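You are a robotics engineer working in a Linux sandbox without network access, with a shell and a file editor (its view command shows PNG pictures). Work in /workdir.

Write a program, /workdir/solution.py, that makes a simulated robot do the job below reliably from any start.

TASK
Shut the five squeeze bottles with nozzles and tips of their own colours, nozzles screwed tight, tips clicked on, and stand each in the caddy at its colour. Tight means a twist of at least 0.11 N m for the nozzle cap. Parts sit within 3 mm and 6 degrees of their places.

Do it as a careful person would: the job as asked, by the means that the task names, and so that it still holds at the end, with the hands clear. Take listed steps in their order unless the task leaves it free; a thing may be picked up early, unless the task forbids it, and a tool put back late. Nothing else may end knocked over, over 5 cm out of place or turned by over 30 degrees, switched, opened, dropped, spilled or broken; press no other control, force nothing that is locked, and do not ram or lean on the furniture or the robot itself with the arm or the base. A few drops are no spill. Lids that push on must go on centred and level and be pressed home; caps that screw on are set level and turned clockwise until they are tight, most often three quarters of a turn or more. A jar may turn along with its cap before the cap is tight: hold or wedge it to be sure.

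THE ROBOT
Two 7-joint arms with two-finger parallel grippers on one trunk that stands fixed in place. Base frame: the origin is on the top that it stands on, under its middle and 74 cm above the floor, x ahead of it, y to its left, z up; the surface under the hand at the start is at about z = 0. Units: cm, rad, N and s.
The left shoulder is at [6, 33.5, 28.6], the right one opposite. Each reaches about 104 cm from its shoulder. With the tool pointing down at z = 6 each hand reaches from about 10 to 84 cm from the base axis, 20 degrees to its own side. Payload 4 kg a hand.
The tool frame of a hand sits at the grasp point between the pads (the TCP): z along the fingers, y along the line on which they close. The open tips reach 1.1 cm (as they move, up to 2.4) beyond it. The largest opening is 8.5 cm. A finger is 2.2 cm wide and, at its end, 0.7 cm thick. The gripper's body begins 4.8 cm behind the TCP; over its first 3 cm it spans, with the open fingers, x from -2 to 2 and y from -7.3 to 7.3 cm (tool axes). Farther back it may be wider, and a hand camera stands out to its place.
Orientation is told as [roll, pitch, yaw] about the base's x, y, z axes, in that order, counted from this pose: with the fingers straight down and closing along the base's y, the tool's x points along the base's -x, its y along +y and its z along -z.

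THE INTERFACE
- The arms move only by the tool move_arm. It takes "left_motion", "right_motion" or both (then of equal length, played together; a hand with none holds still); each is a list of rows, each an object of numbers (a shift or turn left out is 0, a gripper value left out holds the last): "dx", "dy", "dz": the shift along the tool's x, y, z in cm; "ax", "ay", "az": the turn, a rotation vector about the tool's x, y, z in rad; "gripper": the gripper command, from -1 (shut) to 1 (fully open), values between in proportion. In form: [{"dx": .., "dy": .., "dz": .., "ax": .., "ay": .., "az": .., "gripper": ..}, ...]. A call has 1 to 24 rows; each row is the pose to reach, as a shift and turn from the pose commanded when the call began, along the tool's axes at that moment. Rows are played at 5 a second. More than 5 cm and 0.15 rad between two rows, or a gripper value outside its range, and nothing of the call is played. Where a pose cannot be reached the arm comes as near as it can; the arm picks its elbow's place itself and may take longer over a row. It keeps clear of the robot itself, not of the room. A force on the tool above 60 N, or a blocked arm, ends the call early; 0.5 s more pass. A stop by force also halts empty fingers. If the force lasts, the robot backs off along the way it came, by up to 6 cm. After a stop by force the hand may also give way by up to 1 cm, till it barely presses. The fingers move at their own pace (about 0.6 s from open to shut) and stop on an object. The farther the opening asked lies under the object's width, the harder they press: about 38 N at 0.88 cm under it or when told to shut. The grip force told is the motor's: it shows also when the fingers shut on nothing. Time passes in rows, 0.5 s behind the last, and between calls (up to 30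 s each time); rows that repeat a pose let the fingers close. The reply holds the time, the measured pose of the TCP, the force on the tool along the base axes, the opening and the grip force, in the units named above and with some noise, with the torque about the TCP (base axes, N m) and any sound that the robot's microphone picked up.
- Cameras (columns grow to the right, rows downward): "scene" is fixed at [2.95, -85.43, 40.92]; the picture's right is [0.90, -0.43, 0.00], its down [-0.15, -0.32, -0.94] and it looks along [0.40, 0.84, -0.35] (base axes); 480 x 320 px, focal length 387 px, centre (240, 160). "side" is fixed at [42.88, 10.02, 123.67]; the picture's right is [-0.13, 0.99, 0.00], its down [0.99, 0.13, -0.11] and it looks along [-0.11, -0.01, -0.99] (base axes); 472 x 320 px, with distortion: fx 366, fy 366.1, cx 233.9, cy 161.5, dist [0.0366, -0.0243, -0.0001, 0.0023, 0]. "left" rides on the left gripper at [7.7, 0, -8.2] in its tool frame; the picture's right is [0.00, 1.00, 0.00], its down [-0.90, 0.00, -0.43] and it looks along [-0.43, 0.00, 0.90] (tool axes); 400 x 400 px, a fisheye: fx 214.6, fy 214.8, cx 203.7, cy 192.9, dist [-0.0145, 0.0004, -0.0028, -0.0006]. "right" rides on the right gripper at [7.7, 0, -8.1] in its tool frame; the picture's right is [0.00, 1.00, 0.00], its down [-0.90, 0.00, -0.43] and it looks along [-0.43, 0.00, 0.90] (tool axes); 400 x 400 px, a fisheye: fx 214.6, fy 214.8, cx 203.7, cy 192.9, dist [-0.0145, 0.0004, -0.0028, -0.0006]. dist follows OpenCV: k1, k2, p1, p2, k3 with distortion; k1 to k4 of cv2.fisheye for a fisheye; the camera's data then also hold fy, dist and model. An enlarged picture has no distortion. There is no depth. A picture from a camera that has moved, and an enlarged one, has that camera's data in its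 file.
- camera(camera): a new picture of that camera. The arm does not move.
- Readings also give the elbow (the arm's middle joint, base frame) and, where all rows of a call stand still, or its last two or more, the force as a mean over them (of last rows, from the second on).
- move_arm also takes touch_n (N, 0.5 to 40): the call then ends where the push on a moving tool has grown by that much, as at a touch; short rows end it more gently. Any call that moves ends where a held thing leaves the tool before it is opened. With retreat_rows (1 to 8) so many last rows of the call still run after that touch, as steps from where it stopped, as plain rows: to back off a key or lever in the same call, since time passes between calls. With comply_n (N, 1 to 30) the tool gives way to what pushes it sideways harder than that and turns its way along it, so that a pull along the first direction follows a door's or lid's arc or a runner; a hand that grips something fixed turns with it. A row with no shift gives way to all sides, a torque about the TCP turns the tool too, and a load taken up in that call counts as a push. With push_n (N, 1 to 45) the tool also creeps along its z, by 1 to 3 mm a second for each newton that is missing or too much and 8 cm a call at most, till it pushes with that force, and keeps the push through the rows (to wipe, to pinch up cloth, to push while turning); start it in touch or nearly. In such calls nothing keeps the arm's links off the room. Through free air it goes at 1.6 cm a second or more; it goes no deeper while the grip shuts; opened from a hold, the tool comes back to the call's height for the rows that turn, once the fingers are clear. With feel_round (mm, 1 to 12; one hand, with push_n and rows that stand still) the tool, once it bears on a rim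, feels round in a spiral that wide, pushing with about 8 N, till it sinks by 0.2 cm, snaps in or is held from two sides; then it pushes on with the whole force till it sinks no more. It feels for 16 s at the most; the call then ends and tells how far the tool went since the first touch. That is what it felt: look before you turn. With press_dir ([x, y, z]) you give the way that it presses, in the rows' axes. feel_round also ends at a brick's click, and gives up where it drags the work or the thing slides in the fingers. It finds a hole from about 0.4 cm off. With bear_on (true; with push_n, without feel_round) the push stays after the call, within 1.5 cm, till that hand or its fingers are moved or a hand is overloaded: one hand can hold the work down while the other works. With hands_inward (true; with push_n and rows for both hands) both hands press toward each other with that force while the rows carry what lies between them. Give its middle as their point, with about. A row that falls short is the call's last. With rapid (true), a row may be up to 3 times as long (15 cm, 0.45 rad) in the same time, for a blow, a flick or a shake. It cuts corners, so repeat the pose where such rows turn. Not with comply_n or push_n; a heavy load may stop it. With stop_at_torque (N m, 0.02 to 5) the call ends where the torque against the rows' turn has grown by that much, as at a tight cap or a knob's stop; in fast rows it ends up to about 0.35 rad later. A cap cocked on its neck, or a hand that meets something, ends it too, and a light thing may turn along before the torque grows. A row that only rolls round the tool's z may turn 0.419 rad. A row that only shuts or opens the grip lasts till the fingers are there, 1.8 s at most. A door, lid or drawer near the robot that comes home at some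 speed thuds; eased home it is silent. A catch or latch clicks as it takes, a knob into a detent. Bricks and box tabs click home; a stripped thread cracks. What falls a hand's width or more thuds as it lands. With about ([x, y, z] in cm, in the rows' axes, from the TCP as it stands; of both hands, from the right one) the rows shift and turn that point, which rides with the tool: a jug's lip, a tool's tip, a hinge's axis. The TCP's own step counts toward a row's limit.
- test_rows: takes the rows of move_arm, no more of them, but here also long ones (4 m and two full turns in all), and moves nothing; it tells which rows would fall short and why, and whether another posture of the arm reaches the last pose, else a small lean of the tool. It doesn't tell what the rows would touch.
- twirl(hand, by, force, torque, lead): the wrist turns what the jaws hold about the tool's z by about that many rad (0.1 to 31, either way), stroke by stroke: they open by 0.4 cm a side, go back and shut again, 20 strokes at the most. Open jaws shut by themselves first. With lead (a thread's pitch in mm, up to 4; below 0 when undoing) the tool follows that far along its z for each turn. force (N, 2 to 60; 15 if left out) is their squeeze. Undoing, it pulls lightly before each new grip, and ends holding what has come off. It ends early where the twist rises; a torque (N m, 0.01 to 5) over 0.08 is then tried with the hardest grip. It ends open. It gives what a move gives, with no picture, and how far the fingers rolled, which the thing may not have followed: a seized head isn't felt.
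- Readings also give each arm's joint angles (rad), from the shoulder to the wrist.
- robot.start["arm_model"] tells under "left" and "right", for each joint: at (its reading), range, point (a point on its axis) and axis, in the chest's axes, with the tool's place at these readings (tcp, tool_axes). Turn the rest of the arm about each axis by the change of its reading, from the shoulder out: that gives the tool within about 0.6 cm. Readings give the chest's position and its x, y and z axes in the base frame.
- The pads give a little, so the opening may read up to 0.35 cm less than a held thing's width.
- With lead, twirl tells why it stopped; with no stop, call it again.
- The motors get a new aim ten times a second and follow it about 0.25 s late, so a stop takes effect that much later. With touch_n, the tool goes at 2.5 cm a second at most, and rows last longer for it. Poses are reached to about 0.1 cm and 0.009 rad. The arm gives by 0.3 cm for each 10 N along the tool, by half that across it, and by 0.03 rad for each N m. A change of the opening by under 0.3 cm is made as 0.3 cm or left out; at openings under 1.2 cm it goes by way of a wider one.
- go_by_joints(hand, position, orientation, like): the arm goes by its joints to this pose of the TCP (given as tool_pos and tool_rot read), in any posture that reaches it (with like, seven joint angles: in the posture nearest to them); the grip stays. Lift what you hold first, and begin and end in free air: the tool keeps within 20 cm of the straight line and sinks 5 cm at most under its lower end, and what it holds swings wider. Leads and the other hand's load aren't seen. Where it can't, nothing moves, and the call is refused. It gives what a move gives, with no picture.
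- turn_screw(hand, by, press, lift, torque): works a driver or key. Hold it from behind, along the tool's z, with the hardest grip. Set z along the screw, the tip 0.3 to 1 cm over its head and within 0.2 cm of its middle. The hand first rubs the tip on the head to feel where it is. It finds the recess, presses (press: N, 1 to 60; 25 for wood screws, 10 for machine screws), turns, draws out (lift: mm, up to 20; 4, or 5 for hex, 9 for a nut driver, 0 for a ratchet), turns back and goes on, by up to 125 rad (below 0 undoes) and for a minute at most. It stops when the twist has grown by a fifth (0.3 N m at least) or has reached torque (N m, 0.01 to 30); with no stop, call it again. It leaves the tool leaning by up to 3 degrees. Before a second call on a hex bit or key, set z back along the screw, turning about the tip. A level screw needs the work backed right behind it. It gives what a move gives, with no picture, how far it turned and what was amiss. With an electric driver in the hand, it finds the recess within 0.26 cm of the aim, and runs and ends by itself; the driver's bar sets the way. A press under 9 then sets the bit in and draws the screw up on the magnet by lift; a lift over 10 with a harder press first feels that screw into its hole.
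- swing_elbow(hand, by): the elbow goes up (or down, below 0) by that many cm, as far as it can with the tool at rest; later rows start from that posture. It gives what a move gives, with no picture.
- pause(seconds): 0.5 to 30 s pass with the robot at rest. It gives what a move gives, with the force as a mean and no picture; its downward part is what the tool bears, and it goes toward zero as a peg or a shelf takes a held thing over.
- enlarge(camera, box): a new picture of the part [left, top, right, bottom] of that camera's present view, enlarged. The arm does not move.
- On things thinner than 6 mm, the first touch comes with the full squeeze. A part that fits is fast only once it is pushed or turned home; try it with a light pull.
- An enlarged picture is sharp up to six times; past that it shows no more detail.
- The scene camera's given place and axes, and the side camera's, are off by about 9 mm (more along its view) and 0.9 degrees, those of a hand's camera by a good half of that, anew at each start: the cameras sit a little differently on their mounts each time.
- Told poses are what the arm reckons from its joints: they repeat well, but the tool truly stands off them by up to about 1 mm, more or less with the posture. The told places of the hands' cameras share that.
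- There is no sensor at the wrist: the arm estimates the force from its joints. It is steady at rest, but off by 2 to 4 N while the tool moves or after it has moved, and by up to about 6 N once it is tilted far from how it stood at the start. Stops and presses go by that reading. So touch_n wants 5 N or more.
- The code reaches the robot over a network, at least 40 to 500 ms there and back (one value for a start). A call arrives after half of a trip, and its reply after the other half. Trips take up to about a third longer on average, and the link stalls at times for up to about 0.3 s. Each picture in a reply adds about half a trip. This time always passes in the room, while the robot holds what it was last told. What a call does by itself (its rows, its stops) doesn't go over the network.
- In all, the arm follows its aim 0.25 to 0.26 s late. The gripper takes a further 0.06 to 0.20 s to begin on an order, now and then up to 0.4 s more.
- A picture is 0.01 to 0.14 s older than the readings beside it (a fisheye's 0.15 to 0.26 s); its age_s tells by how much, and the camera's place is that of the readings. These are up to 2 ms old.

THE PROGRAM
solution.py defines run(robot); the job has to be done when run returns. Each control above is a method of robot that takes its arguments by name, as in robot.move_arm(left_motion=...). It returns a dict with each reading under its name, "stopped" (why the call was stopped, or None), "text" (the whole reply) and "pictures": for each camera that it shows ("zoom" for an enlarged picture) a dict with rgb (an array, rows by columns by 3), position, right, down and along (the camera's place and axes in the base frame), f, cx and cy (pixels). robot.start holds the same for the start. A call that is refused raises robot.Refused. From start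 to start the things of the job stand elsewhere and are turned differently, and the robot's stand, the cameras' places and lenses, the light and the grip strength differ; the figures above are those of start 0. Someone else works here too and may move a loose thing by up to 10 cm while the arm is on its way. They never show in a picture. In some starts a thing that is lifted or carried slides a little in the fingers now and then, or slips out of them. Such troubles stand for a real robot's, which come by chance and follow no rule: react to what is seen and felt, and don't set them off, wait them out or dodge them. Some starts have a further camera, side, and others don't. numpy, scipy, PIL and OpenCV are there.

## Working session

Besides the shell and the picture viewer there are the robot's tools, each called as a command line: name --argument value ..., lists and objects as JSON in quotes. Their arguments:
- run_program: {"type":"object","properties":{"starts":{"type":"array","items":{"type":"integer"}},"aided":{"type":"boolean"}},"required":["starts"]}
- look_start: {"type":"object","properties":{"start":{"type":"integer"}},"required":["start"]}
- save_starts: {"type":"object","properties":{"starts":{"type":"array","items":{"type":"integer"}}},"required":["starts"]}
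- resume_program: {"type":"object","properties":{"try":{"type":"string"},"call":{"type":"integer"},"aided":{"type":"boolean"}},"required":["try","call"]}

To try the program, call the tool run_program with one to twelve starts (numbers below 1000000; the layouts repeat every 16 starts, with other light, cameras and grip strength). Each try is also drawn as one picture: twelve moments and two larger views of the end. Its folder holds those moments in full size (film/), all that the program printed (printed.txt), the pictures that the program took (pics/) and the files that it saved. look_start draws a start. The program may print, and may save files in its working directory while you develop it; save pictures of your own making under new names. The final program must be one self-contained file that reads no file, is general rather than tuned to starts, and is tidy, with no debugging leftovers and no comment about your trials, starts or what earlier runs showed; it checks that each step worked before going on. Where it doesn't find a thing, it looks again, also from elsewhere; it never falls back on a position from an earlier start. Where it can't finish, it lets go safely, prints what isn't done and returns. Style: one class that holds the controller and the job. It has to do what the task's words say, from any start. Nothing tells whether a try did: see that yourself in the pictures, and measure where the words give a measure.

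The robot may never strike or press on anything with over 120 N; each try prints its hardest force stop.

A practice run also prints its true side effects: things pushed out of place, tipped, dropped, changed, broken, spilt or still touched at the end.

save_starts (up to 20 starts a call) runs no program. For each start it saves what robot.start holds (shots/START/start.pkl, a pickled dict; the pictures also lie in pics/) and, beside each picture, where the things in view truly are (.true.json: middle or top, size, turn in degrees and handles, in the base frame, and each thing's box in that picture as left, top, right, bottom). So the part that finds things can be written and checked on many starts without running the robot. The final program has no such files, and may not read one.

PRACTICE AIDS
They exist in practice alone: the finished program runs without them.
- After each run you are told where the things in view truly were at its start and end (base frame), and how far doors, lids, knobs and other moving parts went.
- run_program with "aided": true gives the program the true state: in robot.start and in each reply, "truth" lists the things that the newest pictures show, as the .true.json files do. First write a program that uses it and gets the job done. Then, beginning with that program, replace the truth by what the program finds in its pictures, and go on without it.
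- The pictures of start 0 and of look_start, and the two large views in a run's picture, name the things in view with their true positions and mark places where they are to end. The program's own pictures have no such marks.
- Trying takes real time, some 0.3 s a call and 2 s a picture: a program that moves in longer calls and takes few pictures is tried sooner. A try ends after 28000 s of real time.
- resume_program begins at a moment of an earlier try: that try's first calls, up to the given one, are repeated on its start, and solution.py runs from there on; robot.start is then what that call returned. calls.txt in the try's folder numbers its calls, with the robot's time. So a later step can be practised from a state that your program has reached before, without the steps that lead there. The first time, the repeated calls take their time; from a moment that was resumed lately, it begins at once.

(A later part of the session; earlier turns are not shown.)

```bash
cd /workdir && cat src/20_arm.py
```

```text
class Setback(Exception):
    """A step did not work; place tells where the table needs another look, if anywhere."""

    def __init__(self, message, place=None):
        super().__init__(message)
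        self.place = place


class NoWay(Setback):
    """An arm finds no way to a pose."""


class OutOfReach(Setback):
    """A thing cannot be found or grasped as things stand."""


class BottleJob:
    """The controller of the two arms and the job that they do."""

    def __init__(self, robot):
        self.robot = robot
        self.reading = robot.start
        chest = np.array(robot.start['chest position'])
        arms = robot.start['arm_model']
        self.shoulder = {h: chest + [*arms[h]['point'][0][:2], arms[h]['point'][1][2]] for h in HANDS}
        self.stand = np.max([pillar(chest, 6.6, 60)] + [pillar(self.shoulder[h], 4.6, 34) for h in HANDS], 0)
        self.joint_range = {h: np.array(arms[h]['range']) for h in HANDS}
        self.fisheye = {h: robot.start['pictures'][h] for h in HANDS}
        self.lens_mount = {h: np.linalg.inv(self.tool(h)) @ camera_pose(self.fisheye[h]) for h in HANDS}
        self.lens_error = {h: np.eye(4) for h in HANDS}
        self.held = dict.fromkeys(HANDS)        # each hand's load, in its tool frame
        self.grip_width = {}
        self.at_work = False                    # whether the left hand holds its bottle ready for the right one
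        self.things = {}                        # what lies on the table, by kind and colour
        self.lost = set()
        self.misses = []                        # places where a closer look found nothing
        self.caddy = self.furniture = self.heights = self.swollen = None
        self.failures = {h: [] for h in HANDS}  # poses at which a hand has fallen short or missed its grasp
        self.blocked = []                       # places where putting a thing down has failed
        self.surveys = 0
        self.random = np.random.default_rng(0)
        self.snapped = self.giving_up = False

    # ------------------------------------------------------------------ readings and plain moves

    def call(self, control, **arguments):
        try:
            reply = getattr(self.robot, control)(**arguments)
        except self.robot.Refused as refusal:
            raise NoWay(f'{control} was refused: {refusal}') from None
        if 'left_tool_pos' in reply:
            self.reading = reply
        self.snapped |= any(sound in str(reply.get('heard')) for sound in ('snap', 'click'))
        for hand in HANDS:
            if self.held[hand] and self.opening(hand) < self.grip_width[hand] - .7:
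                thing = self.let_go(hand)
                self.lost.add(key_of(thing))
                raise Setback(f'the {thing.colour} {thing.kind} slipped out of the {hand} hand')
        return reply

    def tool(self, hand):
        axes = Rotation.from_euler('xyz', self.reading[f'{hand}_tool_rot']).as_matrix() @ FINGERS_DOWN
        return pose_of(self.reading[f'{hand}_tool_pos'], axes)

    def joints(self, hand):
        return np.array(self.reading[f'{hand}_joint angles'])

    def opening(self, hand):
        return self.reading[f'{hand}_gripper_width']

    def error_to(self, hand, pose):
        """The shift and the turn from the tool to a pose, in the tool's axes."""
        delta = np.linalg.inv(self.tool(hand)) @ pose
        return delta[:3, 3], Rotation.from_matrix(delta[:3, :3]).as_rotvec()

    def move(self, hand, pose, step=3., **options):
        """Moves in a straight line and tells why the move was stopped, if it was."""
        shift, twist = self.error_to(hand, pose)
        count = int(min(24, 1 + max(np.linalg.norm(shift) / step, np.linalg.norm(twist) / 0.12)))
        rows = [dict(zip(('dx', 'dy', 'dz', 'ax', 'ay', 'az'), (np.r_[shift, twist] * k / count).tolist()))
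                for k in range(1, count + 1)]
        return self.call('move_arm', **{f'{hand}_motion': rows}, **options)['stopped']

    def go(self, hand, pose, tolerance=None):
        """Moves through free air; with a tolerance, corrects until the reading is that near."""
        for _ in range(4):
            stopped = self.move(hand, pose)
            if stopped:
                raise Setback(f'the {hand} hand was stopped: {stopped}', self.tool(hand)[:3, 3])
            shift, twist = map(np.linalg.norm, self.error_to(hand, pose))
            if shift < (tolerance or 0.5) and twist < 0.03:
                return
        if shift > 0.5 or twist > 0.05:
            self.failures[hand].append(pose)
            raise NoWay(f'the {hand} hand falls short')

    def feel(self, hand, pose, step=.3):
        """Moves gently until the pose or a touch, and tells how far from the pose it ends."""
        self.move(hand, pose, step, touch_n=8)
        return np.linalg.norm(self.error_to(hand, pose)[0])

    def grip(self, hand, width):
        command = float(np.clip(2 * width / FULL_OPENING - 1, -1, 1))
        self.call('move_arm', **{f'{hand}_motion': [{'gripper': command}] * 2})
        return self.opening(hand)

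    def free_hands(self):
        return [hand for hand in HANDS if not self.held[hand]]

    def load(self, hand):
        """What the hand holds, in the base frame."""
        return moved(self.held[hand], self.tool(hand))

    def take_hold(self, hand, thing):
        self.held[hand] = moved(thing, np.linalg.inv(self.tool(hand)))
        self.grip_width[hand] = self.opening(hand)

    def let_go(self, hand):
        """Counts the hand's load among the things on the table again."""
        thing = self.things[key_of(self.held[hand])] = self.load(hand)
        self.held[hand] = None
        self.at_work &= hand != 'left'
        return thing

    # ------------------------------------------------------------------ kinematics and ways

    def inverse(self, hand, poses):
        """Joint angles (poses, postures, 7) for all elbow swings and both shoulder branches."""
        axes = poses[:, None, :3, :3]
        line = poses[:, None, :3, 3] - WRIST_TO_TCP * axes[..., 2] - self.shoulder[hand]
        length = np.linalg.norm(line, axis=-1, keepdims=True)
        along = line / length
        cosine = np.clip((UPPER_ARM ** 2 + length ** 2 - FOREARM ** 2) / (2 * UPPER_ARM * length), -1, 1)
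        lean = UP + [0, .3 * SIDE[hand], 0]
        high = unit(lean - (along @ lean)[..., None] * along)
        out = np.cos(SWINGS)[:, None] * high + np.sin(SWINGS)[:, None] * np.cross(along, high)
        sine = np.sqrt(1 - cosine ** 2)
        upper, across = cosine * along + sine * out, sine * along - cosine * out
        bend = np.arccos(np.clip(np.sum(unit(line - UPPER_ARM * upper) * upper, -1), -1, 1))
        frame = np.stack([across, np.cross(upper, across), upper], -1)
        wrist = np.swapaxes(frame @ turns(1, bend), -1, -2) @ axes @ np.diag([-1., -1., 1.])

        def zyz(m, sign):
            return [np.arctan2(sign * m[..., 1, 2], sign * m[..., 0, 2]),
                    sign * np.arccos(np.clip(m[..., 2, 2], -1, 1)),
                    np.arctan2(sign * m[..., 2, 1], -sign * m[..., 2, 0])]

        return np.stack(zyz(frame, BRANCHES) + [bend] + zyz(wrist, 1), -1) * JOINT_SIGNS[hand]

    def forward(self, hand, joints):
        """The tool's pose, and points along the middle of the arm's links, for joint angles (..., 7)."""
        a = np.moveaxis(joints * JOINT_SIGNS[hand], -1, 0)
        upper = turns(2, a[0]) @ turns(1, a[1]) @ turns(2, a[2])
        fore = upper @ turns(1, a[3])
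        axes = fore @ turns(2, a[4]) @ turns(1, a[5]) @ turns(2, a[6]) @ np.diag([-1., -1., 1.])
        elbow = self.shoulder[hand] + UPPER_ARM * upper[..., 2]
        wrist = elbow + FOREARM * fore[..., 2]
        pose = np.zeros(joints.shape[:-1] + (4, 4))
        pose[..., :3, :3], pose[..., :3, 3], pose[..., 3, 3] = axes, wrist + WRIST_TO_TCP * axes[..., 2], 1
        links = [start[..., None, :] + np.array(steps)[:, None] * frame[..., None, :, 2] for start, frame, steps in (
            (elbow, upper, range(-20, 0, 5)), (elbow, fore, range(0, 31, 5)), (wrist, axes, range(0, 17, 4)))]
        return pose, np.concatenate(links, -2)

    def headroom(self, points, margin, stand_margin=None):
        """How far sets of points (..., n, 3) stay above everything, past a margin to all sides; the robot's stand has its own."""
        margins = margin, margin + .4 if stand_margin is None else stand_margin
        if margins not in self.swollen:
            self.swollen[margins] = np.maximum(swollen(self.heights, margins[0]), swollen(self.stand, margins[1]))
        return (points[..., 2] - self.swollen[margins][cells(points)]).min(-1)

    def hand_room(self, poses, opening):
        """The headroom of the hand at these poses."""
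        pads, body = hand_points(opening)
        return np.minimum(self.headroom(carried(poses, pads), PAD_MARGIN), self.headroom(carried(poses, body), BODY_MARGIN))

    def postures(self, hand, poses):
        """Joint angles at the first pose from which straight moves reach the others; best first, with costs."""
        joints = self.inverse(hand, np.array(poses))
        low, high = self.joint_range[hand].T
        margin = np.minimum(joints - low, high - joints).min((0, 2))
        smooth = np.abs(np.diff(joints, axis=0)).max((0, 2), initial=0) < 1.5
        free = (self.headroom(self.forward(hand, joints)[1], LINK_MARGIN) > 0).all(0)
        straightest = joints[..., [3, 5]].min((0, 2))
        wrist = backed(poses[0], WRIST_TO_TCP)[:3, 3]
        round_mast = max(0, min(18 - wrist[0], 18 - SIDE[hand] * wrist[1]))
        failed = sum((np.abs(np.array(poses) - pose) < [.35, .35, .35, 2.5]).all((1, 2)).any() for pose in self.failures[hand])
        cost = (.8 * SWINGS ** 2 + .25 * np.abs(joints[0] - self.joints(hand)).max(-1) + .2 * round_mast + 2 * failed
                + 4 * np.maximum(0, .35 - margin) + 3 * np.maximum(0, .6 - straightest))
        usable = (margin > .08) & smooth & free & (straightest > .25) & (round_mast < 13)
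        order = [k for k in np.argsort(cost) if usable[k]]
        return joints[0, order], cost[order]

    def outside(self, hand, joints):
        """Points on the hand and on what it holds, and along the links, at these joint angles."""
        pose, links = self.forward(hand, joints)
        points = list(hand_points(self.opening(hand))) + ([surface(self.held[hand], 1.)] if self.held[hand] else [])
        return carried(pose, np.concatenate(points)), links

    def arm_gap(self, hand, path, other=None):
        """The least distance, up to 9, between this arm along a path of joint angles and the other arm."""
        radii = (0, LINK_RADIUS)
        others = zip(self.outside(OTHER[hand], self.joints(OTHER[hand]) if other is None else other), radii)
        return min(9, *(cKDTree(theirs).query(mine.reshape(-1, 3), distance_upper_bound=9 + a + b)[0].min() - a - b
                        for (theirs, a), (mine, b) in itertools.product(others, zip(self.outside(hand, path), radii))))

    def raised(self, hand, joints, gap):
        """Joint angles step by step straight up from these, as far as the arm goes and keeps the gap to the other one."""
        low, high = self.joint_range[hand].T
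        pose, found = self.forward(hand, joints)[0], [joints]
        for options in self.inverse(hand, np.array([shifted(pose, UP * rise) for rise in range(5, 31, 5)])):
            nearest = options[np.argmin(np.abs(options - found[-1]).sum(1))]
            if (np.abs(nearest - found[-1]).max() > .8 or np.minimum(nearest - low, high - nearest).min() < .03
                    or self.arm_gap(hand, nearest) < gap):
                break
            found.append(nearest)
        return found

    def way(self, hand, goal, gap):
        """Corners in joint space that lead to the goal, clear of the room and by the gap of the other arm.

        The first corner lies straight over the tool, and the last one over the goal.  Gives None if no way is found.
        """
        held, (low, high) = self.held[hand], self.joint_range[hand].T
        loose = held and held.mounted and held.mounted[-1] in (LOOSE_NOZZLE, LOOSE_TIP) and stands(self.load(hand))

        def clear(a, b, margin):
            path = between([a, b])
            points, links = self.outside(hand, path)
            return (self.headroom(points, margin, .1).min() > 0 and self.headroom(links, LINK_RADIUS + margin, 2 + margin).min() > 0
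                    and not (loose and (self.forward(hand, path)[0][:, 2, :3] @ held.axis).min() < .8)
                    and (gap == -np.inf or self.arm_gap(hand, path) > gap))

        for margin in (3., 1.2):
            ahead, behind = ([[joints] for joints in self.raised(hand, end, gap) if clear(joints, joints, margin)]
                             for end in (self.joints(hand), goal))
            for i, k in sorted(np.ndindex(len(ahead), len(behind)), key=lambda pair: sum(pair) + .1 * max(pair)):
                if clear(ahead[i][0], behind[k][0], margin):
                    return ahead[i] + behind[k]
            for scatter in np.linspace(.2, 1, 300 if ahead and behind else 0):
                first, last = (tree[self.random.integers(len(tree))] for tree in (ahead, behind))
                via = first[-1] + self.random.random() * (last[0] - first[-1]) + self.random.normal(0, scatter, 7)
                via = np.clip(via, np.maximum(low + .1, [-4, -4, -4, .4, -4, .3, -4]), high - .1)
                reached, leads_on = clear(first[-1], via, margin), clear(via, last[0], margin)
                if reached and leads_on:
                    return first + [via] + last
                if reached:
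                    ahead.append(first + [via])
                if leads_on:
                    behind.append([via] + last)
        return None

    def go_by_joints(self, hand, joints, splits=4):
        """Goes along a straight leg in joint space; in halves where it is long or refused."""
        start, pose = self.joints(hand), self.forward(hand, joints)[0]
        with warnings.catch_warnings():
            warnings.simplefilter('ignore')
            angles = Rotation.from_matrix(pose[:3, :3] @ FINGERS_DOWN).as_euler('xyz')
        if np.abs(joints - start)[:6].max() < 1.3 or splits < 3:
            try:
                stopped = self.call('go_by_joints', hand=hand, position=pose[:3, 3].tolist(),
                                    orientation=angles.tolist(), like=joints.tolist())['stopped']
            except NoWay:
                if not splits:
                    raise
            else:
                if stopped:
                    raise Setback(f'the {hand} arm was stopped: {stopped}', self.tool(hand)[:3, 3])
                return
        for corner in ((start + joints) / 2, joints):
            self.go_by_joints(hand, corner, splits - 1)

    def follow_way(self, hand, goal):
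        """Takes the arm to just over the goal, past the other arm; tells whether that worked."""
        start_gap, goal_gap = (self.arm_gap(hand, joints) for joints in (self.joints(hand), goal))
        way = goal_gap > 1 and self.way(hand, goal, min(3, start_gap - .3, goal_gap - .3))
        if not way:
            return False
        try:
            if np.abs(way[0] - self.joints(hand)).max() > .01:
                self.go(hand, self.forward(hand, way[0])[0])
            for corner in way[1:]:
                self.go_by_joints(hand, corner)
        except NoWay:
            return False
        return True

    def travel(self, hand, poses, together=False):
        """Takes the arm to the first pose, in a posture that also reaches the others.

        The other arm makes way where it has to, unless both are to work together.
        """
        options = self.inverse(hand, np.array(poses))
        for goal in self.postures(hand, poses)[0][:4]:
            shift, twist = self.error_to(hand, poses[0])
            near = np.hypot(*shift[:2]) < 2.5 and np.linalg.norm(twist) < .3 and np.abs(goal - self.joints(hand)).max() < .8
            if not together:
                work = options[:, np.argmin(np.abs(options[0] - goal).sum(1))]
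                way = [] if near else self.way(hand, goal, -np.inf)
                if way is None:
                    continue
                path = np.r_[between([self.joints(hand), *way, goal]), work]
                if self.arm_gap(hand, path) < 5 and not self.make_way(OTHER[hand], path) and self.arm_gap(hand, work) < 3:
                    continue
            if near or self.follow_way(hand, goal):
                return self.go(hand, poses[0])
        self.failures[hand].append(poses[0])
        raise NoWay(f'the {hand} arm finds no way')

    def make_way(self, hand, path=None):
        """Parks the arm on its own side, clear of a path that the other arm is to take; tells whether that worked.

        The hand turns only about the vertical.
        """
        tool, options = self.tool(hand), []
        for x, y, z, spin in itertools.product((22, 34, 44), (32, 48, 64), (32, 44), np.arange(8) * np.pi / 4):
            place = pose_of([x, y * SIDE[hand], z], turn(spin * UP) @ tool[:3, :3])
            joints, costs = self.postures(hand, [place])
            if len(joints) and self.hand_room(place, FULL_OPENING) > 8:
                options.append((costs[0] + np.linalg.norm(place[:3, 3] - tool[:3, 3]) / 40, joints[0], place))
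        options.sort(key=lambda option: option[0])
        clear = (option for gap in (7, 4) for option in options if path is None or self.arm_gap(OTHER[hand], path, option[1]) > gap)
        for _, joints, place in itertools.islice(clear, 4):
            if self.follow_way(hand, joints):
                self.go(hand, place)
                return True
        return False

    # ------------------------------------------------------------------ pictures

    def enlarge(self, hand, box):
        shot = self.call('enlarge', camera=hand, box=[int(round(v)) for v in box])['pictures']['zoom']
        return Record(hand=hand, rgb=shot['rgb'], f=shot['f'], centre=np.array([shot['cx'], shot['cy']]),
                      told=camera_pose(shot), hands=[(self.tool(h), self.opening(h)) for h in HANDS])

    def wide_view(self, hand):
        """Four enlarged quarters of the middle of the camera's view, joined into one picture."""
        self.call('pause', seconds=.5)
        cx, cy = self.fisheye[hand]['cx'], self.fisheye[hand]['cy']
        size, f = 840, 500.
        joined = np.zeros((size, size, 3), np.uint8)
        for sx, sy in itertools.product((-1, 1), (-1, 1)):
            tile = self.enlarge(hand, [*np.minimum([cx - sx, cy - sy], [cx + sx * 134, cy + sy * 134]),
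                                       *np.maximum([cx - sx, cy - sy], [cx + sx * 134, cy + sy * 134])])
            scale = f / tile.f
            warp = np.c_[scale * np.eye(2), size / 2 - scale * tile.centre]
            part = np.s_[(sy > 0) * size // 2:(1 + (sy > 0)) * size // 2, (sx > 0) * size // 2:(1 + (sx > 0)) * size // 2]
            joined[part] = cv2.warpAffine(tile.rgb, warp, (size, size))[part]
        return Record(hand=hand, rgb=joined, f=f, centre=np.full(2, size / 2), told=tile.told)

    def close_view(self, hand, point, radius):
        """An enlarged picture of the ball of that radius round the point."""
        self.call('pause', seconds=.5)
        x, y, z = self.tool(hand)[:3, :3].T @ (point - self.tool(hand)[:3, 3]) - LENS
        seen = np.array([y, -x * np.cos(LENS_SLANT) - z * np.sin(LENS_SLANT), z * np.cos(LENS_SLANT) - x * np.sin(LENS_SLANT)])
        camera = self.fisheye[hand]
        off = np.hypot(*seen[:2]) + 1e-9
        middle = [camera['cx'], camera['cy']] + camera['f'] * np.arctan2(off, seen[2]) * seen[:2] / off
        half = np.clip(camera['f'] * radius / np.linalg.norm(seen), 30, 120)
        middle = np.clip(middle, half, np.array(camera['rgb'].shape[1::-1]) - half)
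        return self.enlarge(hand, [*(middle - half), *(middle + half)])
```

```bash
cd /workdir && cat src/30_see.py
```

```text
    def camera(self, view):
        return view.told @ self.lens_error[view.hand]

    def rays(self, view, pixels):
        camera = self.camera(view)
        rays = unit(np.c_[(pixels - view.centre + .5) / view.f, np.ones(len(pixels))]) @ camera[:3, :3].T
        return np.broadcast_to(camera[:3, 3], rays.shape), rays

    def project(self, view, points):
        camera = self.camera(view)
        seen = (points - camera[:3, 3]) @ camera[:3, :3]
        return view.centre - .5 + view.f * seen[..., :2] / np.maximum(seen[..., 2:], 1e-3)

    def match_features(self, views):
        """Pairs of views with the pixels at which both show the same spots of the table top."""
        sift = cv2.SIFT_create(1500, contrastThreshold=.015, enable_precise_upscale=True)
        found = [sift.detectAndCompute(cv2.cvtColor(view.rgb, cv2.COLOR_RGB2GRAY), None) for view in views]
        pairs = []
        for (a, (spots_a, marks_a)), (b, (spots_b, marks_b)) in itertools.combinations(zip(views, found), 2):
            if min(len(spots_a), len(spots_b)) < 10:
                continue
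            best = [m for m, n in cv2.BFMatcher().knnMatch(marks_a, marks_b, k=2) if m.distance < .75 * n.distance]
            at_a = np.array([spots_a[m.queryIdx].pt for m in best]).reshape(-1, 2)
            at_b = np.array([spots_b[m.trainIdx].pt for m in best]).reshape(-1, 2)
            points, miss = meet(*self.rays(a, at_a), *self.rays(b, at_b))
            good = (np.abs(miss) < 2.5) & (np.abs(points - [33, 0, 12]) < [45, 90, 16]).all(1)
            if good.sum() >= 5:
                pairs.append((a, at_a[good], b, at_b[good]))
        return pairs

    def sight_pads(self, views):
        """Finds the edges of the open pads in the mean of one hand's views.

        Gives that view, in the tool's frame, the pixels, and a point and the direction of the edge for each.
        """
        hand, end = views[0].hand, finger_reach(FULL_OPENING)
        view = Record(hand=hand, rgb=np.mean([v.rgb for v in views], 0).astype(np.float32), f=views[0].f,
                      centre=views[0].centre, told=self.lens_mount[hand])
        edges = [((x, y, end), (1, 0, 0), (0, -.3 * y, 1)) for x in np.linspace(-.7, .6, 8) for y in (-4.25, 4.25)]
        edges += [((-1.1, y, end - z), (0, 0, 1), (-1, -.3 * y, 0)) for z in np.linspace(.5, 3.3, 12) for y in (-4.25, 4.25)]
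        points, directions, outward = np.array(edges).transpose(1, 0, 2)
        outward = unit(outward)
        for span, width in ((1.8, .15), (.3, .06)):
            trials = points + np.array(list(itertools.product(np.linspace(-span, span, 25), repeat=3)))[:, None]
            contrast = np.log(self.brightness(view, trials + width * outward) / self.brightness(view, trials - width * outward))
            points = trials[np.argmax(np.nan_to_num(contrast).mean(1))]
        across = points[:, None] + np.linspace(-.25, .25, 101)[:, None] * outward[:, None]
        profile = self.brightness(view, across)
        found = across[np.arange(len(points)), 6 + np.argmax(profile[:, 12:] - profile[:, :-12], 1)]
        return view, self.project(view, found), np.array(edges)[:, 0], directions

    def calibrate(self, views):
        """Finds how both cameras sit on their mounts, and gives the spots in space that this rests on."""
        pairs = self.match_features(views)
        pads = [self.sight_pads([view for view in views if view.hand == hand]) for hand in HANDS]
        weights = np.concatenate([np.full(len(pair[1]), min(1., np.sqrt(40 / len(pair[1])))) for pair in pairs])

        def spots():
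            return [np.concatenate(part) for part in zip(*[
                meet(*self.rays(a, at_a), *self.rays(b, at_b)) for a, at_a, b, at_b in pairs])]

        def residuals(errors, scale):
            self.lens_error = {hand: pose_of(error[:3], turn(error[3:])) for hand, error in zip(HANDS, errors.reshape(2, 6))}
            edges = np.concatenate([meet(*self.rays(view, pixels), *edge)[1] for view, pixels, *edge in pads]) / .004
            return np.r_[weights * softened(spots()[1] / scale), edges / (1 + edges ** 2) ** .25, errors / spread]

        errors, spread = np.zeros(12), np.tile(np.repeat([.5, .009], 3), 2)
        for scale in (.6, .2, .08):
            errors = least_squares(residuals, errors, args=(scale,), x_scale=spread, ftol=1e-5).x
        points, miss = spots()
        return points[np.abs(miss) < .15]

    # ------------------------------------------------------------------ outlines

    def blobs(self, view, colour):
        """The patches of one paint colour: their line of sight, solid angle and border pixels."""
        cache = vars(view).setdefault('blobs', {})
        if colour not in cache:
            cache[colour] = []
            for contour in cv2.findContours(paint_mask(view, colour), cv2.RETR_EXTERNAL, cv2.CHAIN_APPROX_NONE)[0]:
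                moments = cv2.moments(contour)
                if moments['m00'] >= 20:
                    pixel = np.array([moments['m10'], moments['m01']]) / moments['m00']
                    border = contour[:, 0].astype(float)
                    inside = ((border > 1) & (border < len(view.rgb) - 2)).all(1)
                    slant = 1 + np.sum((pixel - view.centre) ** 2) / view.f ** 2
                    cache[colour].append(Record(view=view, pixel=pixel, border=border[inside],
                                                angle=(moments['m00'] + len(border) / 2) / view.f ** 2 / slant ** 1.5))
        return cache[colour]

    def outline(self, views, colour, point, reach):
        """Rays along the borders of that colour's patches near the point, as rows of origin, direction, pixel size and side."""
        found = [np.zeros((0, 8))]
        for view in views:
            blobs = [blob for blob in self.blobs(view, colour) if passing(point, *self.rays(view, blob.pixel[None])) < .6 * reach]
            pixels = np.concatenate([np.zeros((0, 2))] + [blob.border for blob in blobs])
            pixels = pixels[passing(point, *self.rays(view, pixels)) < reach]
            if len(pixels) >= 12:
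                found.append(self.sight_lines(view, pixels[::1 + len(pixels) // 60], point))
        return np.concatenate(found)

    def sight_lines(self, view, pixels, point):
        size = np.linalg.norm(point - self.camera(view)[:3, 3]) / view.f
        return np.c_[(*self.rays(view, pixels), np.full((len(pixels), 2), [size, view.hand == 'left']))]

    def silhouette(self, view, things):
        """Points on the things' common outline that no hand hides, and the way outward at each."""
        eye, points, outward = self.camera(view)[:3, 3], [], []
        for thing in things:
            for piece in painted_pieces(thing):
                rings = carried(pose_of(thing.base, frame_about(thing.axis)), np.concatenate([r * CIRCLE + h * UP for h, r in piece]))
                hull = cv2.convexHull(np.float32(self.project(view, rings)), returnPoints=False)[:, 0]
                hull = rings[np.r_[hull, hull[0]]]
                length = np.r_[0, np.cumsum(np.linalg.norm(np.cross(np.diff(hull, axis=0), unit(hull[1:] - eye)), axis=1))]
                steps = np.arange(0, length[-1], .05 + .05 * RADIUS[thing.kind])
                points.append(np.transpose([np.interp(steps, length, coordinate) for coordinate in hull.T]))
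                outward.append(unit(np.cross(np.roll(points[-1], -1, 0) - np.roll(points[-1], 1, 0), points[-1] - eye)))
        points, outward = np.concatenate(points), np.concatenate(outward)
        free = (np.abs(self.project(view, points) / len(view.rgb) - .5) < .48).all(1)
        for thing in things:
            pieces = painted_pieces(thing) + [NECK] * (thing.kind == 'bottle')
            free &= ray_distance(eye, unit(points + .1 * outward - eye), thing.base, thing.axis, pieces) > .05
        far = np.arange(.3, np.linalg.norm(eye - points, axis=1).min() - 3, .25)[:, None]
        for aside in (-.1, np.interp(far, [1, 3], [-.1, .25])):
            sight = points[:, None] + aside * outward[:, None] + far * unit(eye - points)[:, None]
            for tool, opening in view.hands:
                free &= ~in_hand(carried(np.linalg.inv(tool), sight), opening).any(1)
        return points[free], outward[free]

    def edges(self, view, things, width):
        """Rays along the paint's edges within that width of where the things' outline should be, and the number looked for."""
        points, outward = self.silhouette(view, things)
        pixel = np.linalg.norm(middle(things[0]) - self.camera(view)[:3, 3]) / view.f
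        offsets = pixel / 2 * np.arange(-int(2 * width / pixel) - 8, int(2 * width / pixel) + 9)
        pixels = self.project(view, points[:, None] + offsets[:, None] * outward[:, None])
        image = cv2.GaussianBlur(view.rgb.astype(np.float32), (0, 0), 1)
        profile = np.stack([map_coordinates(plane, np.moveaxis(pixels, -1, 0)[::-1], order=1, mode='nearest') for plane in cv2.split(image)], -1)
        hue = np.radians(np.mean(COLOURS[things[0].colour][0][:2]))
        chroma = profile @ np.cos(hue - np.arange(3) * 2 * np.pi / 3)
        paint = chroma / (profile.max(-1) + 15)
        score = ((chroma[:, 5:-11] - chroma[:, 11:-5]) / (profile[:, 5:-11].max(-1) + 60)
                 * np.clip((paint[:, :-16] - paint[:, 16:]) / .2, 0, 1) * np.clip(paint[:, :-16] / .12, 0, 1))
        best = np.argmax(score * np.exp(-(offsets[8:-8] / width) ** 2 / 2), 1)
        found = np.flatnonzero((score[np.arange(len(best)), best] > .03) & (best > 0) & (best < score.shape[1] - 1))
        return self.sight_lines(view, pixels[found, 8 + best[found]], middle(things[0])), len(points)

    @staticmethod
    def misfit(things, lines, swells=np.zeros((1, 2)), shift=0.):
        """How far each ray lies off the things' common outline, in units of what is to be expected."""
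        origins, rays, pixel, left = lines[:, :3] + lines[:, 7:] * shift, lines[:, 3:6], lines[:, 6], lines[:, 7].astype(int)
        distances = [ray_distance(origins, rays, t.base, t.axis, painted_pieces(t)) for t in things]
        return np.min(distances - swells[:, left], 0) / (.03 + .8 * pixel)

    def fit(self, things, lines, leeways, scales, camera_leeway=0.):
        """Shifts and tilts the things into an outline; gives them and how many of its rays they explain.

        Each thing's leeway tells how far it is expected to lie off: across its axis, along it, and in tilt.
        camera_leeway tells how far the cameras disagree.  Blur swells or shrinks an outline, which is fitted too.
        """
        frames = [frame_about(thing.axis) for thing in things]
        spread = np.r_[np.repeat([[*leeway, .04] for leeway in leeways], (2, 1, 2, 2), 1).ravel(), [camera_leeway] * 3 * bool(camera_leeway)]
        weight = min(1., np.sqrt(40 / (1 + len(lines))))

        def placed(x):
            changes = x[:7 * len(things)].reshape(-1, 7)
            out = [moved(pointed(thing, unit(frame @ [*change[3:5], 1])), pose_of(frame @ change[:3]))
                   for thing, frame, change in zip(things, frames, changes)]
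            return out, (changes[:, 5:], x[-3:] if camera_leeway else 0.)

        def residuals(x, scale):
            trial, flaws = placed(x)
            return np.r_[weight * softened(self.misfit(trial, lines, *flaws) / scale), x / spread / scale]

        x = np.zeros(len(spread))
        for scale in scales:
            x = least_squares(residuals, x, args=(scale,), diff_step=1e-4, x_scale=np.minimum(spread, .3), ftol=1e-3, max_nfev=25).x
        fitted, flaws = placed(x)
        return fitted, np.sum(np.exp(-self.misfit(fitted, lines, *flaws) ** 2 / 2))

    def track(self, things, views, leeways, camera_leeway=0.):
        """Fits things whose places are known to close views; gives them and the share of their outline that shows.

        They are taken to lie far beyond their leeway only where that explains the views clearly better.
        """
        def attempt(slack, widths):
            fitted = things
            for width in widths:
                lines, counts = zip(*[self.edges(view, fitted, width) for view in views])
                fitted, explained = self.fit(things, np.concatenate(lines), slack * np.array(leeways), (3., .5 + 2 * width), camera_leeway)
            return fitted, explained / (sum(counts) + 5)

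        near, far = attempt(1, (.55, .35, .25)), attempt(5, (1.2, .8, .45, .25))
        return far if far[1] > near[1] + .1 else near

    def locate(self, like, point, views):
        """The ways in which a thing near the point may lie or stand, each with the share of the outline it explains."""
        bottle = like.kind == 'bottle'
        outline = self.outline(views, like.colour, point, {'bottle': 11., 'nozzle': 3.6, 'tip': 1.9}[like.kind])
        if not len(outline):
            return []
        here = moved(like, pose_of(point - middle(like)))
        starts = [moved(pointed(here, axis), pose_of(along * axis)) for axis in CIRCLE[::6] for along in (-1.5, 0, 1.5)[1 - bottle:2 + bottle]]
        starts.sort(key=lambda start: np.log1p((self.misfit([start], outline) / 4) ** 2).mean())
        rough = [self.fit([start], outline, [(1., 1., .3)], (8., 3.)) for start in starts[:4 if bottle else 2]]
        ways = look_alikes(max(rough, key=lambda result: result[1])[0][0]) + [pointed(here, UP)] + [pointed(here, -UP)] * (not bottle)
        if bottle:
            ways[-1].base[2] = min(ways[-1].base[2], BOARD_HEIGHT)
        results = [self.fit([way], outline, [(2., 2., .03 if stands(way) else .15)], (3., 1.)) for way in ways]
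        return [(self.right_way_round(thing, views), explained / len(outline)) for (thing,), explained in results]

    def right_way_round(self, thing, views):
        """Tells a tip's ends apart by the seam near the closed one and the hole in the open one."""
        if thing.kind != 'tip':
            return thing
        heights, angles = np.arange(.33, 1.58, .025), np.linspace(-.9, .9, 9)
        ring = CIRCLE @ frame_about(thing.axis).T
        evidence = []
        for view in views:
            eye = unit(self.camera(view)[:3, 3] - middle(thing))
            facing = eye @ thing.axis
            front = unit(eye - facing * thing.axis)
            arc = RADIUS['tip'] * (np.outer(np.cos(angles), front) + np.outer(np.sin(angles), np.cross(thing.axis, front)))
            shade = np.log(self.brightness(view, thing.base + heights[:, None, None] * thing.axis + arc)).mean(1)
            groove = np.minimum(shade[:-10], shade[10:]) - shade[5:-5]
            seam, mirrored = (groove[np.abs(heights[5:-5] - h) < .17].max() for h in (TIP_SEAM, LENGTH['tip'] - TIP_SEAM))
            end = thing.base + (facing > 0) * LENGTH['tip'] * thing.axis
            hole = np.log(self.brightness(view, end + .45 * ring) / self.brightness(view, end + .1 * ring)).mean()
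            evidence.append(seam - mirrored - np.sign(facing) * max(0, abs(facing) - .5) * (min(hole, .6) - .15))
        return thing if np.nansum(evidence) >= 0 else pointed(thing, -thing.axis)

    def spots(self, views, colour):
        """Places where patches of one colour from several views meet: (point, area, views), largest first."""
        blobs = [blob for view in views for blob in self.blobs(view, colour)]
        if len(blobs) < 2:
            return []
        origins, rays = (np.concatenate(part) for part in zip(*[self.rays(b.view, b.pixel[None]) for b in blobs]))
        angles = np.array([blob.angle for blob in blobs])
        number = np.array([[view is blob.view for view in views].index(True) for blob in blobs])
        a, b = np.triu_indices(len(blobs), 1)
        points, miss = meet(origins[a], rays[a], origins[b], rays[b])
        keep = ((np.linalg.norm(origins[a] - origins[b], axis=1) > 6) & (np.abs(miss) < 2.5)
                & (np.abs(points - [33, 0, 6]) < [42, 85, 7]).all(1))
        points, a, b = points[keep], a[keep], b[keep]
        areas = angles * np.sum((points[:, None] - origins) ** 2, -1)
        area = np.sqrt(areas[np.arange(len(a)), a] * areas[np.arange(len(a)), b])[:, None]
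        off = passing(points[:, None], origins, rays) / (.2 + .035 * area)
        weights = np.exp(-off ** 2 - np.log(areas / area) ** 2) * (area > .7) * (area < 70)
        found = []
        while len(points) and weights.sum(1).max() > 1.:
            best = np.argmax(weights.sum(1))
            members = weights[best] > .1
            if len(set(number[members])) > 1:
                across = weights[best, :, None, None] * (np.eye(3) - rays[:, :, None] * rays[:, None])
                point = np.linalg.solve(across.sum(0) + 1e-6 * np.eye(3), np.einsum('nij,nj->i', across, origins))
                found.append((point, np.median(areas[best, members]), [views[n] for n in set(number[members])]))
            weights[:, members] = 0
        return sorted(found, key=lambda spot: -spot[1])

    # ------------------------------------------------------------------ the table top

    def from_above(self, view, image, height, corner=MAP_CORNER, cell=CELL, shape=MAP_SHAPE):
        """An image of the view, laid out on a level plane like the height map."""
        camera = self.camera(view)
        plane = np.column_stack([[0, cell, 0], [cell, 0, 0], [*corner, height] - camera[:3, 3]])
        lens = np.array([[view.f, 0, view.centre[0] - .5], [0, view.f, view.centre[1] - .5], [0, 0, 1]])
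        warp = lens @ camera[:3, :3].T @ plane
        ahead = np.add.outer(warp[2, 1] * np.arange(shape[0]), warp[2, 0] * np.arange(shape[1])) + warp[2, 2] > 1
        return cv2.warpPerspective(image, warp, shape[::-1], flags=cv2.INTER_LINEAR | cv2.WARP_INVERSE_MAP) * ahead

    def brightness(self, view, points):
        """The picture's brightness at these points; not a number where it does not show them."""
        grey = cv2.cvtColor(view.rgb, cv2.COLOR_RGB2GRAY).astype(np.float32) + 4
        return map_coordinates(grey, np.moveaxis(self.project(view, points), -1, 0)[::-1], order=1, cval=np.nan)

    def find_leaflet(self, views, points):
        """The heights of the leaflet, a light and leaning sheet among the spots, and the x of its lower edge."""
        width, depth, height = LEAFLET_SIZE
        points = points[points[:, 2] > 1.5]
        trios = points[self.random.integers(len(points), size=(3000, 3))]
        normals = np.cross(trios[:, 1] - trios[:, 0], trios[:, 2] - trios[:, 0])
        normals *= np.sign(normals[:, 2:]) / (np.linalg.norm(normals, axis=1, keepdims=True) + 1e-9)
        near = np.abs(points @ normals.T - np.sum(normals * trios[:, 0], 1)) < .3
        on_sheet = points[near[:, np.argmax(near.sum(0) * (np.abs(normals[:, 2] - .5) < .2))]]
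        if len(on_sheet) < 25:
            raise Setback('the leaflet was not found')
        centre = np.median(on_sheet, 0)
        on_sheet = on_sheet[cKDTree(on_sheet).query(on_sheet, 4)[0][:, -1] < 4]
        normal = np.linalg.svd(on_sheet - on_sheet.mean(0), full_matrices=False)[2][2]
        normal *= np.sign(normal[2])
        back = -unit(normal[:2])
        side = np.array([-back[1], back[0]])
        slope = np.hypot(*normal[:2]) / normal[2]
        front = on_sheet.mean(0)[:2] @ back - on_sheet[:, 2].mean() / slope
        low, high = np.percentile(on_sheet[:, :2] @ side, [5, 95])
        middles = (low + high) / 2 + np.linspace(-.5, .5, 150) * max(4, width + 2 - (high - low))
        rises = np.linspace(1, 20, 39)[:, None]
        spine = np.c_[(front + rises / slope) * back, rises]
        steps = [np.log(np.divide(*[self.brightness(view, spine + np.outer(middles + end * (width / 2 + off), [*side, 0])[:, None])
                                    for off in (-.4, .4)])) for view in views for end in (-1, 1)]
        behind = map_points() @ back - front
        along = map_points() @ side - middles[np.argmax(np.nan_to_num(np.clip(steps, -.3, .3)).sum((0, 2)))]
        sheet = (behind > -.3) & (behind < depth) & (np.abs(along) < width / 2 + .3)
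        return np.where(sheet, np.clip(behind * slope + .8, 0, height), 0), centre[0] - centre[2] / slope

    def find_wall(self, views, nearest):
        """The heights of the sill and the window, from the dark line at which the table ends a little beyond that x."""
        places = nearest + np.arange(0, 8, .1)
        lines = np.array([[(x, y, 0) for y in range(-60, 60)] for x in places])
        steps = [np.log(self.brightness(view, lines + [.3, 0, 0]) / self.brightness(view, lines - [.3, 0, 0])) for view in views]
        beyond = map_points()[..., 0] - places[np.argmin(np.nan_to_num(np.clip(steps, -.5, .5)).sum((0, 2)))]
        return np.select([beyond > 1, beyond > -SILL_DEPTH], [150, SILL_HEIGHT], 0)

    def find_caddy(self, views):
        """The caddy's pose from its row of labels, and the place in that row of each colour."""
        labels = [(colour, point) for colour in COLOURS for point, area, _ in self.spots(views, colour)
                  if abs(point[2] - CADDY_SIZE[2]) < .45 and 3 < area < 8]
        points = np.array([point[:2] for _, point in labels])
        rows = []
            along = unit(b - a)
            for first in range(-2, 2):
                slots = np.rint((points - a) @ along / HOLE_PITCH) + first
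                members = (np.linalg.norm(a + np.outer(slots - first, along * HOLE_PITCH) - points, axis=1) < .45) & (np.abs(slots) <= 2)
                order = {labels[k][0]: slots[k] for k in np.flatnonzero(members)}
                if len(order) >= 2 and order.items() <= self.caddy.slots.items() if self.caddy else len(set(order.values())) >= 3:
                    step, origin = np.polyfit(slots[members], points[members], 1)
                    axes = turn(UP * azimuth_of(step))
                    pose = pose_of([*origin, 0] + axes[:, 1] * (LABEL_TO_HOLE - HOLE_TO_MIDDLE), axes)
                    rims = sum(self.rim_contrast(views, self.hole(pose, slot)) for slot in range(-2, 3))
                    rows.append((rims + .1 * members.sum(), pose, order))
        if not rows:
            raise Setback('the caddy was not found')
        _, pose, slots = max(rows, key=lambda row: row[0])
        if self.caddy:
            return Record(pose=pose, slots=self.caddy.slots)
        missing = [colour for colour in COLOURS if colour not in slots]

        def seen(colour, slot):
            return sum(self.coverage(view, colour, self.label(pose, slot)) for view in views)

        orders = itertools.permutations([slot for slot in range(-2, 3) if slot not in slots.values()], len(missing))
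        slots.update(zip(missing, max(orders, key=lambda order: sum(map(seen, missing, order)))))
        return Record(pose=pose, slots=slots)

    @staticmethod
    def hole(pose, slot):
        return carried(pose, np.array([[slot * HOLE_PITCH, HOLE_TO_MIDDLE, CADDY_SIZE[2]]]))[0]

    def label(self, pose, slot):
        """Points along the middle of a hole's label."""
        return self.hole(pose, slot) - LABEL_TO_HOLE * pose[:3, 1] + np.outer(np.linspace(-1.5, 1.5, 9), pose[:3, 0])

    def rim_contrast(self, views, centres, width=.3, ring=CIRCLE):
        """How well a hole's rim, light outside and dark inside, shows round each centre."""
        steps = [np.log(self.brightness(view, centres[..., None, :] + (HOLE_RADIUS + width) * ring)
                        / self.brightness(view, centres[..., None, :] + (HOLE_RADIUS - width) * ring)) for view in views]
        return np.nan_to_num(np.clip(steps, -.1, .5)).mean((0, -1))

    def coverage(self, view, colour, points):
        """The share of the points at which the view shows that colour."""
        pixels = np.rint(self.project(view, points)).astype(int)
        inside = ((pixels >= 0) & (pixels < len(view.rgb))).all(1)
        return paint_mask(view, colour)[pixels[inside, 1], pixels[inside, 0]].sum() / len(points)

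    def table_maps(self, views):
        """Maps of the table top, without the caddy and the paint: how warm its colour is, and dark dots on it."""
        box = carried(self.caddy.pose, np.array(list(itertools.product((-.51, .51), (-.53, .53), (0, 1)))) * CADDY_SIZE)
        slopes, dark, known = np.zeros((2,) + MAP_SHAPE, np.float32), 0, .5
        for view in views:
            plain = np.ones(view.rgb.shape[:2], np.uint8)
            cv2.fillConvexPoly(plain, cv2.convexHull(np.clip(self.project(view, box), -1e4, 1e4).astype(np.int32)), 0)
            plain &= 1 - cv2.dilate(np.max([paint_mask(view, colour) for colour in COLOURS], 0), np.ones((3, 3), np.uint8))
            red, _, blue = cv2.split(cv2.GaussianBlur(view.rgb, (0, 0), .7) + np.float32(8))
            around = cv2.medianBlur(np.uint8(red - 8), 15) + np.float32(8)
            plain = self.from_above(view, np.float32(plain & (around > 70)), BOARD_HEIGHT) > .99
            warmth = cv2.GaussianBlur(self.from_above(view, np.log(red / blue), BOARD_HEIGHT), (0, 0), 1)
            slopes += np.gradient(warmth) * cv2.erode(np.uint8(plain), np.ones((5, 5), np.uint8))
            dark += plain * self.from_above(view, np.clip(1 - red / around, 0, .4), BOARD_HEIGHT + .25)
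            known += plain
        ring = cv2.circle(np.zeros((11, 11), np.uint8), (5, 5), 4, 1)
        dark = np.float32(dark / known)
        return slopes / known, np.clip(dark - cv2.dilate(dark, ring), 0, .12)

    def find_boards(self, views):
        """The heights of the two wooden boards and of the pegs that stand on them."""
        slopes, dots = self.table_maps(views)
        slopes = [cv2.pyrDown(np.float32(s)) for s in slopes / np.maximum(np.hypot(*slopes), .05)]
        offsets = 2 * CELL * (np.stack(np.indices((95, 95)), -1) - 47)
        angles = np.arange(120) * np.pi / 120
        scores = []
        for angle in angles:
            board = np.clip(.5 + (BOARD_SIZE / 2 - np.abs(offsets @ turn(angle * UP)[:2, :2])).min(-1) / (2 * CELL), 0, 1)
            scores.append(sum(cv2.filter2D(slope, -1, edge) for slope, edge in zip(slopes, np.gradient(board))))
        scores, heights = np.array(scores) * CELL / BOARD_SIZE.sum(), np.zeros(MAP_SHAPE, np.float32)
        for _ in range(2):
            k, *index = np.unravel_index(np.argmax(scores), scores.shape)
            if scores.max() < .2:
                break
            centre, axes = MAP_CORNER + 2 * CELL * np.array(index), turn(angles[k] * UP)[:2, :2]
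            heights[(np.abs((map_points() - centre) @ axes) < BOARD_SIZE / 2).all(-1)] = BOARD_HEIGHT
            for peg in self.find_pegs(centre + ([(1, 1), (1, -1), (-1, -1), (-1, 1)] * BOARD_SIZE / 2) @ axes.T, dots):
                heights[np.linalg.norm(map_points() - peg, axis=-1) < .3] = BOARD_HEIGHT + PEG_HEIGHT
            scores[:, np.linalg.norm(map_points()[::2, ::2] - centre, axis=-1) < BOARD_SIZE.max() + 2] = 0
        return heights

    @staticmethod
    def find_pegs(corners, dots):
        """The row of five pegs along one side of a board, from a map of dark dots; empty if it has none."""
        rows = []
        for a, b in zip(corners, np.roll(corners, 1, 0)):
            along, inward = unit(b - a), unit(corners.mean(0) - (a + b) / 2)
            for shift, depth, skew in itertools.product(np.arange(-1, 1.1, .15), np.arange(3, 6, .15), (-.02, -.01, 0, .01, .02)):
                rows.append((a + b) / 2 + shift * along + depth * inward + np.outer(np.arange(-2, 3) * PEG_PITCH, along + skew * inward))
        marks = dots[cells(np.array(rows))]
        best = np.argmax(marks.sum(1))
        return rows[best] if np.median(marks[best]) > .025 else []
```

```bash
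cd /workdir && cat src/35_stock.py
```

```text
    # ------------------------------------------------------------------ taking stock

    def redraw(self, without=None):
        """Draws the height map anew from all that is known."""
        self.heights, self.swollen = self.furniture.astype(np.float32), {}
        if self.caddy:
            self.heights[self.on_caddy(map_points())] = CADDY_SIZE[2]
        for key, thing in self.things.items():
            if key != without and key not in self.lost:
                points = surface(thing, .18)
                np.maximum.at(self.heights, cells(points), points[:, 2])

    def on_caddy(self, points):
        inside = (points[..., :2] - self.caddy.pose[:2, 3]) @ self.caddy.pose[:2, :2]
        return (np.abs(inside) < CADDY_SIZE[:2] / 2).all(-1)

    def look_from(self, hand, pose):
        """A list of the wide view from that pose, empty if the arm cannot get there."""
        if self.hand_room(pose, FULL_OPENING) < 2 or not len(self.postures(hand, [pose])[0]):
            return []
        try:
            self.travel(hand, [pose])
        except NoWay:
            return []
        return [self.wide_view(hand)]

    def survey(self):
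        """Wide views of the whole table by the free hands, from somewhat different places each time."""
        shift = np.sin(np.array([2., 4., 5.]) * self.surveys) * [4, 6, 25]
        self.surveys += 1
        views = []
        for hand in ('right', 'left'):
            if not self.held[hand]:
                self.grip(hand, FULL_OPENING)
                for *place, slant in SURVEY:
                    x, y, azimuth = (place + shift) * [1, SIDE[hand], SIDE[hand]]
                    views += self.look_from(hand, viewpoint(np.array([x, y, 0]), np.radians(azimuth), np.radians(slant), 42 + abs(slant) / 4.5))
        return views

    def look_around(self, point, slant=20, distance=42):
        """Wide views of a place from three sides, by the nearer hand; by a free one if there is any."""
        free = self.free_hands()
        hand = min(free, key=lambda h: np.linalg.norm(point - self.shoulder[h]), default='right')
        if free:
            self.grip(hand, FULL_OPENING)
        views, sides = [], []
        while len(views) < 3:
            options = []
            for azimuth in np.arange(12) * np.pi / 6:
                pose = viewpoint(point, azimuth, np.radians(slant), distance)
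                costs = self.postures(hand, [pose])[1]
                if len(costs) and all(heading(azimuth) @ heading(side) < .6 for side in sides):
                    options.append((costs[0], azimuth, pose))
            if not options:
                break
            _, azimuth, pose = min(options, key=lambda option: option[0])
            sides.append(azimuth)
            views += self.look_from(hand, pose)
        return views

    def first_look(self):
        """Calibrates the cameras and finds the furniture and the things of the job."""
        self.furniture = np.interp(map_points()[..., 0], [50, 60, 70, 71], [14, 28, 28, 150])
        self.redraw()
        views = []
        for attempts_left in (2, 1, 0):
            views += self.survey()
            try:
                leaflet, leaflet_foot = self.find_leaflet(views, self.calibrate(views))
                self.caddy = self.find_caddy(views)
                break
            except Setback:
                if not attempts_left:
                    raise
        self.things = {(kind, colour): thing_of(kind, colour, WORK_FOOT, UP) for kind in SHAPES for colour in COLOURS}
        self.lost = set(self.things)
        self.furniture = np.max([leaflet, self.find_wall(views, leaflet_foot + LEAFLET_SIZE[1]), self.find_boards(views)], 0)
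        self.update(views)

    def support(self, thing):
        """The height of the surface that the thing rests on: by the map, and by its own height where that is in doubt."""
        points = surface(thing, .3)
        contact = points[points[:, 2] < lowest(thing) + .25].mean(0)
        under = self.furniture[cells(contact + (1.3 if thing.kind == 'bottle' else .9) * CIRCLE[::6])]
        levels = {BOARD_HEIGHT if 0 < height < 2.5 else 0 for height in under}
        if self.on_caddy(contact):
            levels = [CADDY_FLOOR, CADDY_SIZE[2]] + ([] if stands(thing) else list(levels))
        return min(levels, key=lambda level: abs(level - lowest(thing)))

    def settled(self, thing, views, support):
        """The thing brought to rest on its support, along the line on which the views see it."""
        level = levelled(thing)
        sight = np.sum([unit(self.camera(view)[:3, 3] - middle(thing)) for view in views], 0)
        level.base += sight / sight[2] * (support - lowest(level))
        return level

    def shown(self, thing, views):
        """The largest share of the thing at which one of the views shows its colour."""
        points = surface(thing, RADIUS[thing.kind] / 2)
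        return max((self.coverage(view, thing.colour, points) for view in views), default=0)

    def find(self, like, views):
        """The likeliest place of a thing in these views, and how well it fits there."""
        larger = [self.things[key] for key in [(kind, like.colour) for kind in SHAPES if RADIUS[kind] > RADIUS[like.kind]]
                  if key in self.things and key not in self.lost]
        larger += [self.load(hand) for hand in HANDS if self.held[hand]]
        low, high = PICTURE_AREA[like.kind]
        best = None, 0.
        for point, area, seen_in in self.spots(views, like.colour):
            if not low < area < high or (like.kind != 'bottle' and point[2] > 6.5):
                continue
            for thing, share in self.locate(like, point, views):
                level = levelled(thing)
                support = self.support(level)
                gap = abs(lowest(level) - support) / (2 if like.kind == 'bottle' else 1)
                if gap > .9 or any(np.linalg.norm(surface(other, .5) - middle(thing), axis=1).min() < .5 for other in larger):
                    continue
                score = (share + .25 * (like.kind == 'bottle') - .5 * gap ** 2 - max(0, .6 - self.shown(thing, views))
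                         - .1 * (0 < level.axis[2] < 1) - .002 * np.linalg.norm(middle(thing) - middle(like))
                         - .15 * sum(key == key_of(like) and np.linalg.norm(at - middle(thing)) < 1.5 for key, at in self.misses))
                if score > best[1]:
                    best = self.settled(thing, seen_in, support), score
        return best

    def update(self, views):
        """Looks in the views for all that is lost, or is not seen where it should be."""
        for kind, colour in itertools.product(SHAPES, COLOURS):
            key = kind, colour
            if key in self.things and (key in self.lost or self.shown(self.things[key], views) < .35):
                thing, score = self.find(self.things[key], views)
                if score > (.35 if key in self.lost else .6):
                    self.things[key] = thing
                    if key in self.lost and thing.mounted and thing.mounted[-1] in (LOOSE_NOZZLE, LOOSE_TIP):
                        if self.shown(taken_apart(thing)[-1], views) < .75 * self.shown(taken_apart(thing)[0], views):
                            self.part_fell_off(thing, thing.base)
                    self.lost.discard(key)
        self.redraw()

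    def part_fell_off(self, bottle, where):
        kind, _ = bottle.mounted.pop()
        self.things[kind, bottle.colour] = thing_of(kind, bottle.colour, where, UP)
        self.lost.add((kind, bottle.colour))

    def doubt(self, key):
        """Counts a thing as lost, and its last place against it, since a paint stain may have been taken for it."""
        self.misses.append((key, middle(self.things[key])))
        self.lost.add(key)

    def search(self, key):
        """Finds a thing again: round the place where it last was, then all over the table."""
        self.lost.add(key)
        self.update(self.look_around(middle(self.things[key]) * [1, 1, 0]))
        if key in self.lost:
            self.update(self.survey())
        if key in self.lost:
            self.misses = [miss for miss in self.misses if miss[0] != key]
            raise OutOfReach(f'the {key[1]} {key[0]} was not found')

    def take_stock(self, place):
        """Looks afresh at a place and at the caddy, since things may have been moved."""
        centre = self.caddy.pose[:3, 3] + CADDY_SIZE[2] * UP
        views = self.look_around(centre, 25, 44)
        if np.linalg.norm((place - centre)[:2]) > 12:
            views += self.look_around(place * [1, 1, 0])
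        labels = [max((self.coverage(view, colour, self.label(self.caddy.pose, slot)) for view in views), default=0)
                  for colour, slot in self.caddy.slots.items()]
        try:
            caddy = self.find_caddy(views)
        except Setback:
            caddy = self.caddy if min(labels) > .6 else self.find_caddy(views + self.survey())
        for key, thing in self.things.items():
            if self.on_caddy(thing.base) and self.shown(thing, views) < .8:
                self.things[key] = moved(thing, caddy.pose @ np.linalg.inv(self.caddy.pose))
        self.caddy = caddy
        self.update(views)

    def examine(self, thing, views):
        """The thing as close views show it, or None if it is not about where it should be."""
        leeway = .3, .3, .003 if abs(thing.axis[2]) == 1 else .06
        (seen,), share = max((self.track([way], views, [leeway]) for way in look_alikes(thing)), key=lambda result: result[1])
        if share < .4 or self.shown(seen, views) < .2:
            return None
        seen = self.settled(self.right_way_round(seen, views), views, self.support(thing))
        near = np.linalg.norm(middle(seen) - middle(thing)) < (1.8 if thing.kind == 'bottle' else 1.)
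        return seen if near else None

    def stations(self, radius):
        """Free and flat places on the table, the handiest first."""
        heights = np.maximum(self.heights, self.stand)
        steps = cv2.morphologyEx(heights, cv2.MORPH_GRADIENT, np.ones((3, 3), np.uint8)) > 0
        flat, low = (CELL * cv2.distanceTransform(np.uint8(~mask), cv2.DIST_L2, 5)
                     for mask in (steps | (heights > 1), heights > 4.15))
        places = np.array([(x, y, 0.) for x in np.arange(15, 47) for y in np.arange(-30, 47)])
        at = cells(places)
        places[:, 2] = heights[at]
        cost = (np.linalg.norm(places - [27, -4, 0], axis=1) / 25 + .3 * np.maximum(0, radius + 2.5 - flat[at])
                + .2 * np.maximum(0, 11 - low[at]) + 100 * (flat[at] < radius)
                + 2 * sum(np.linalg.norm(places - place, axis=1) < 7 for place in self.blocked))
        chosen = []
        while len(chosen) < 8 and cost.min() < 100:
            chosen.append(places[cost.argmin()])
            cost[np.linalg.norm(places - chosen[-1], axis=1) < 7] = 100
        return chosen
```

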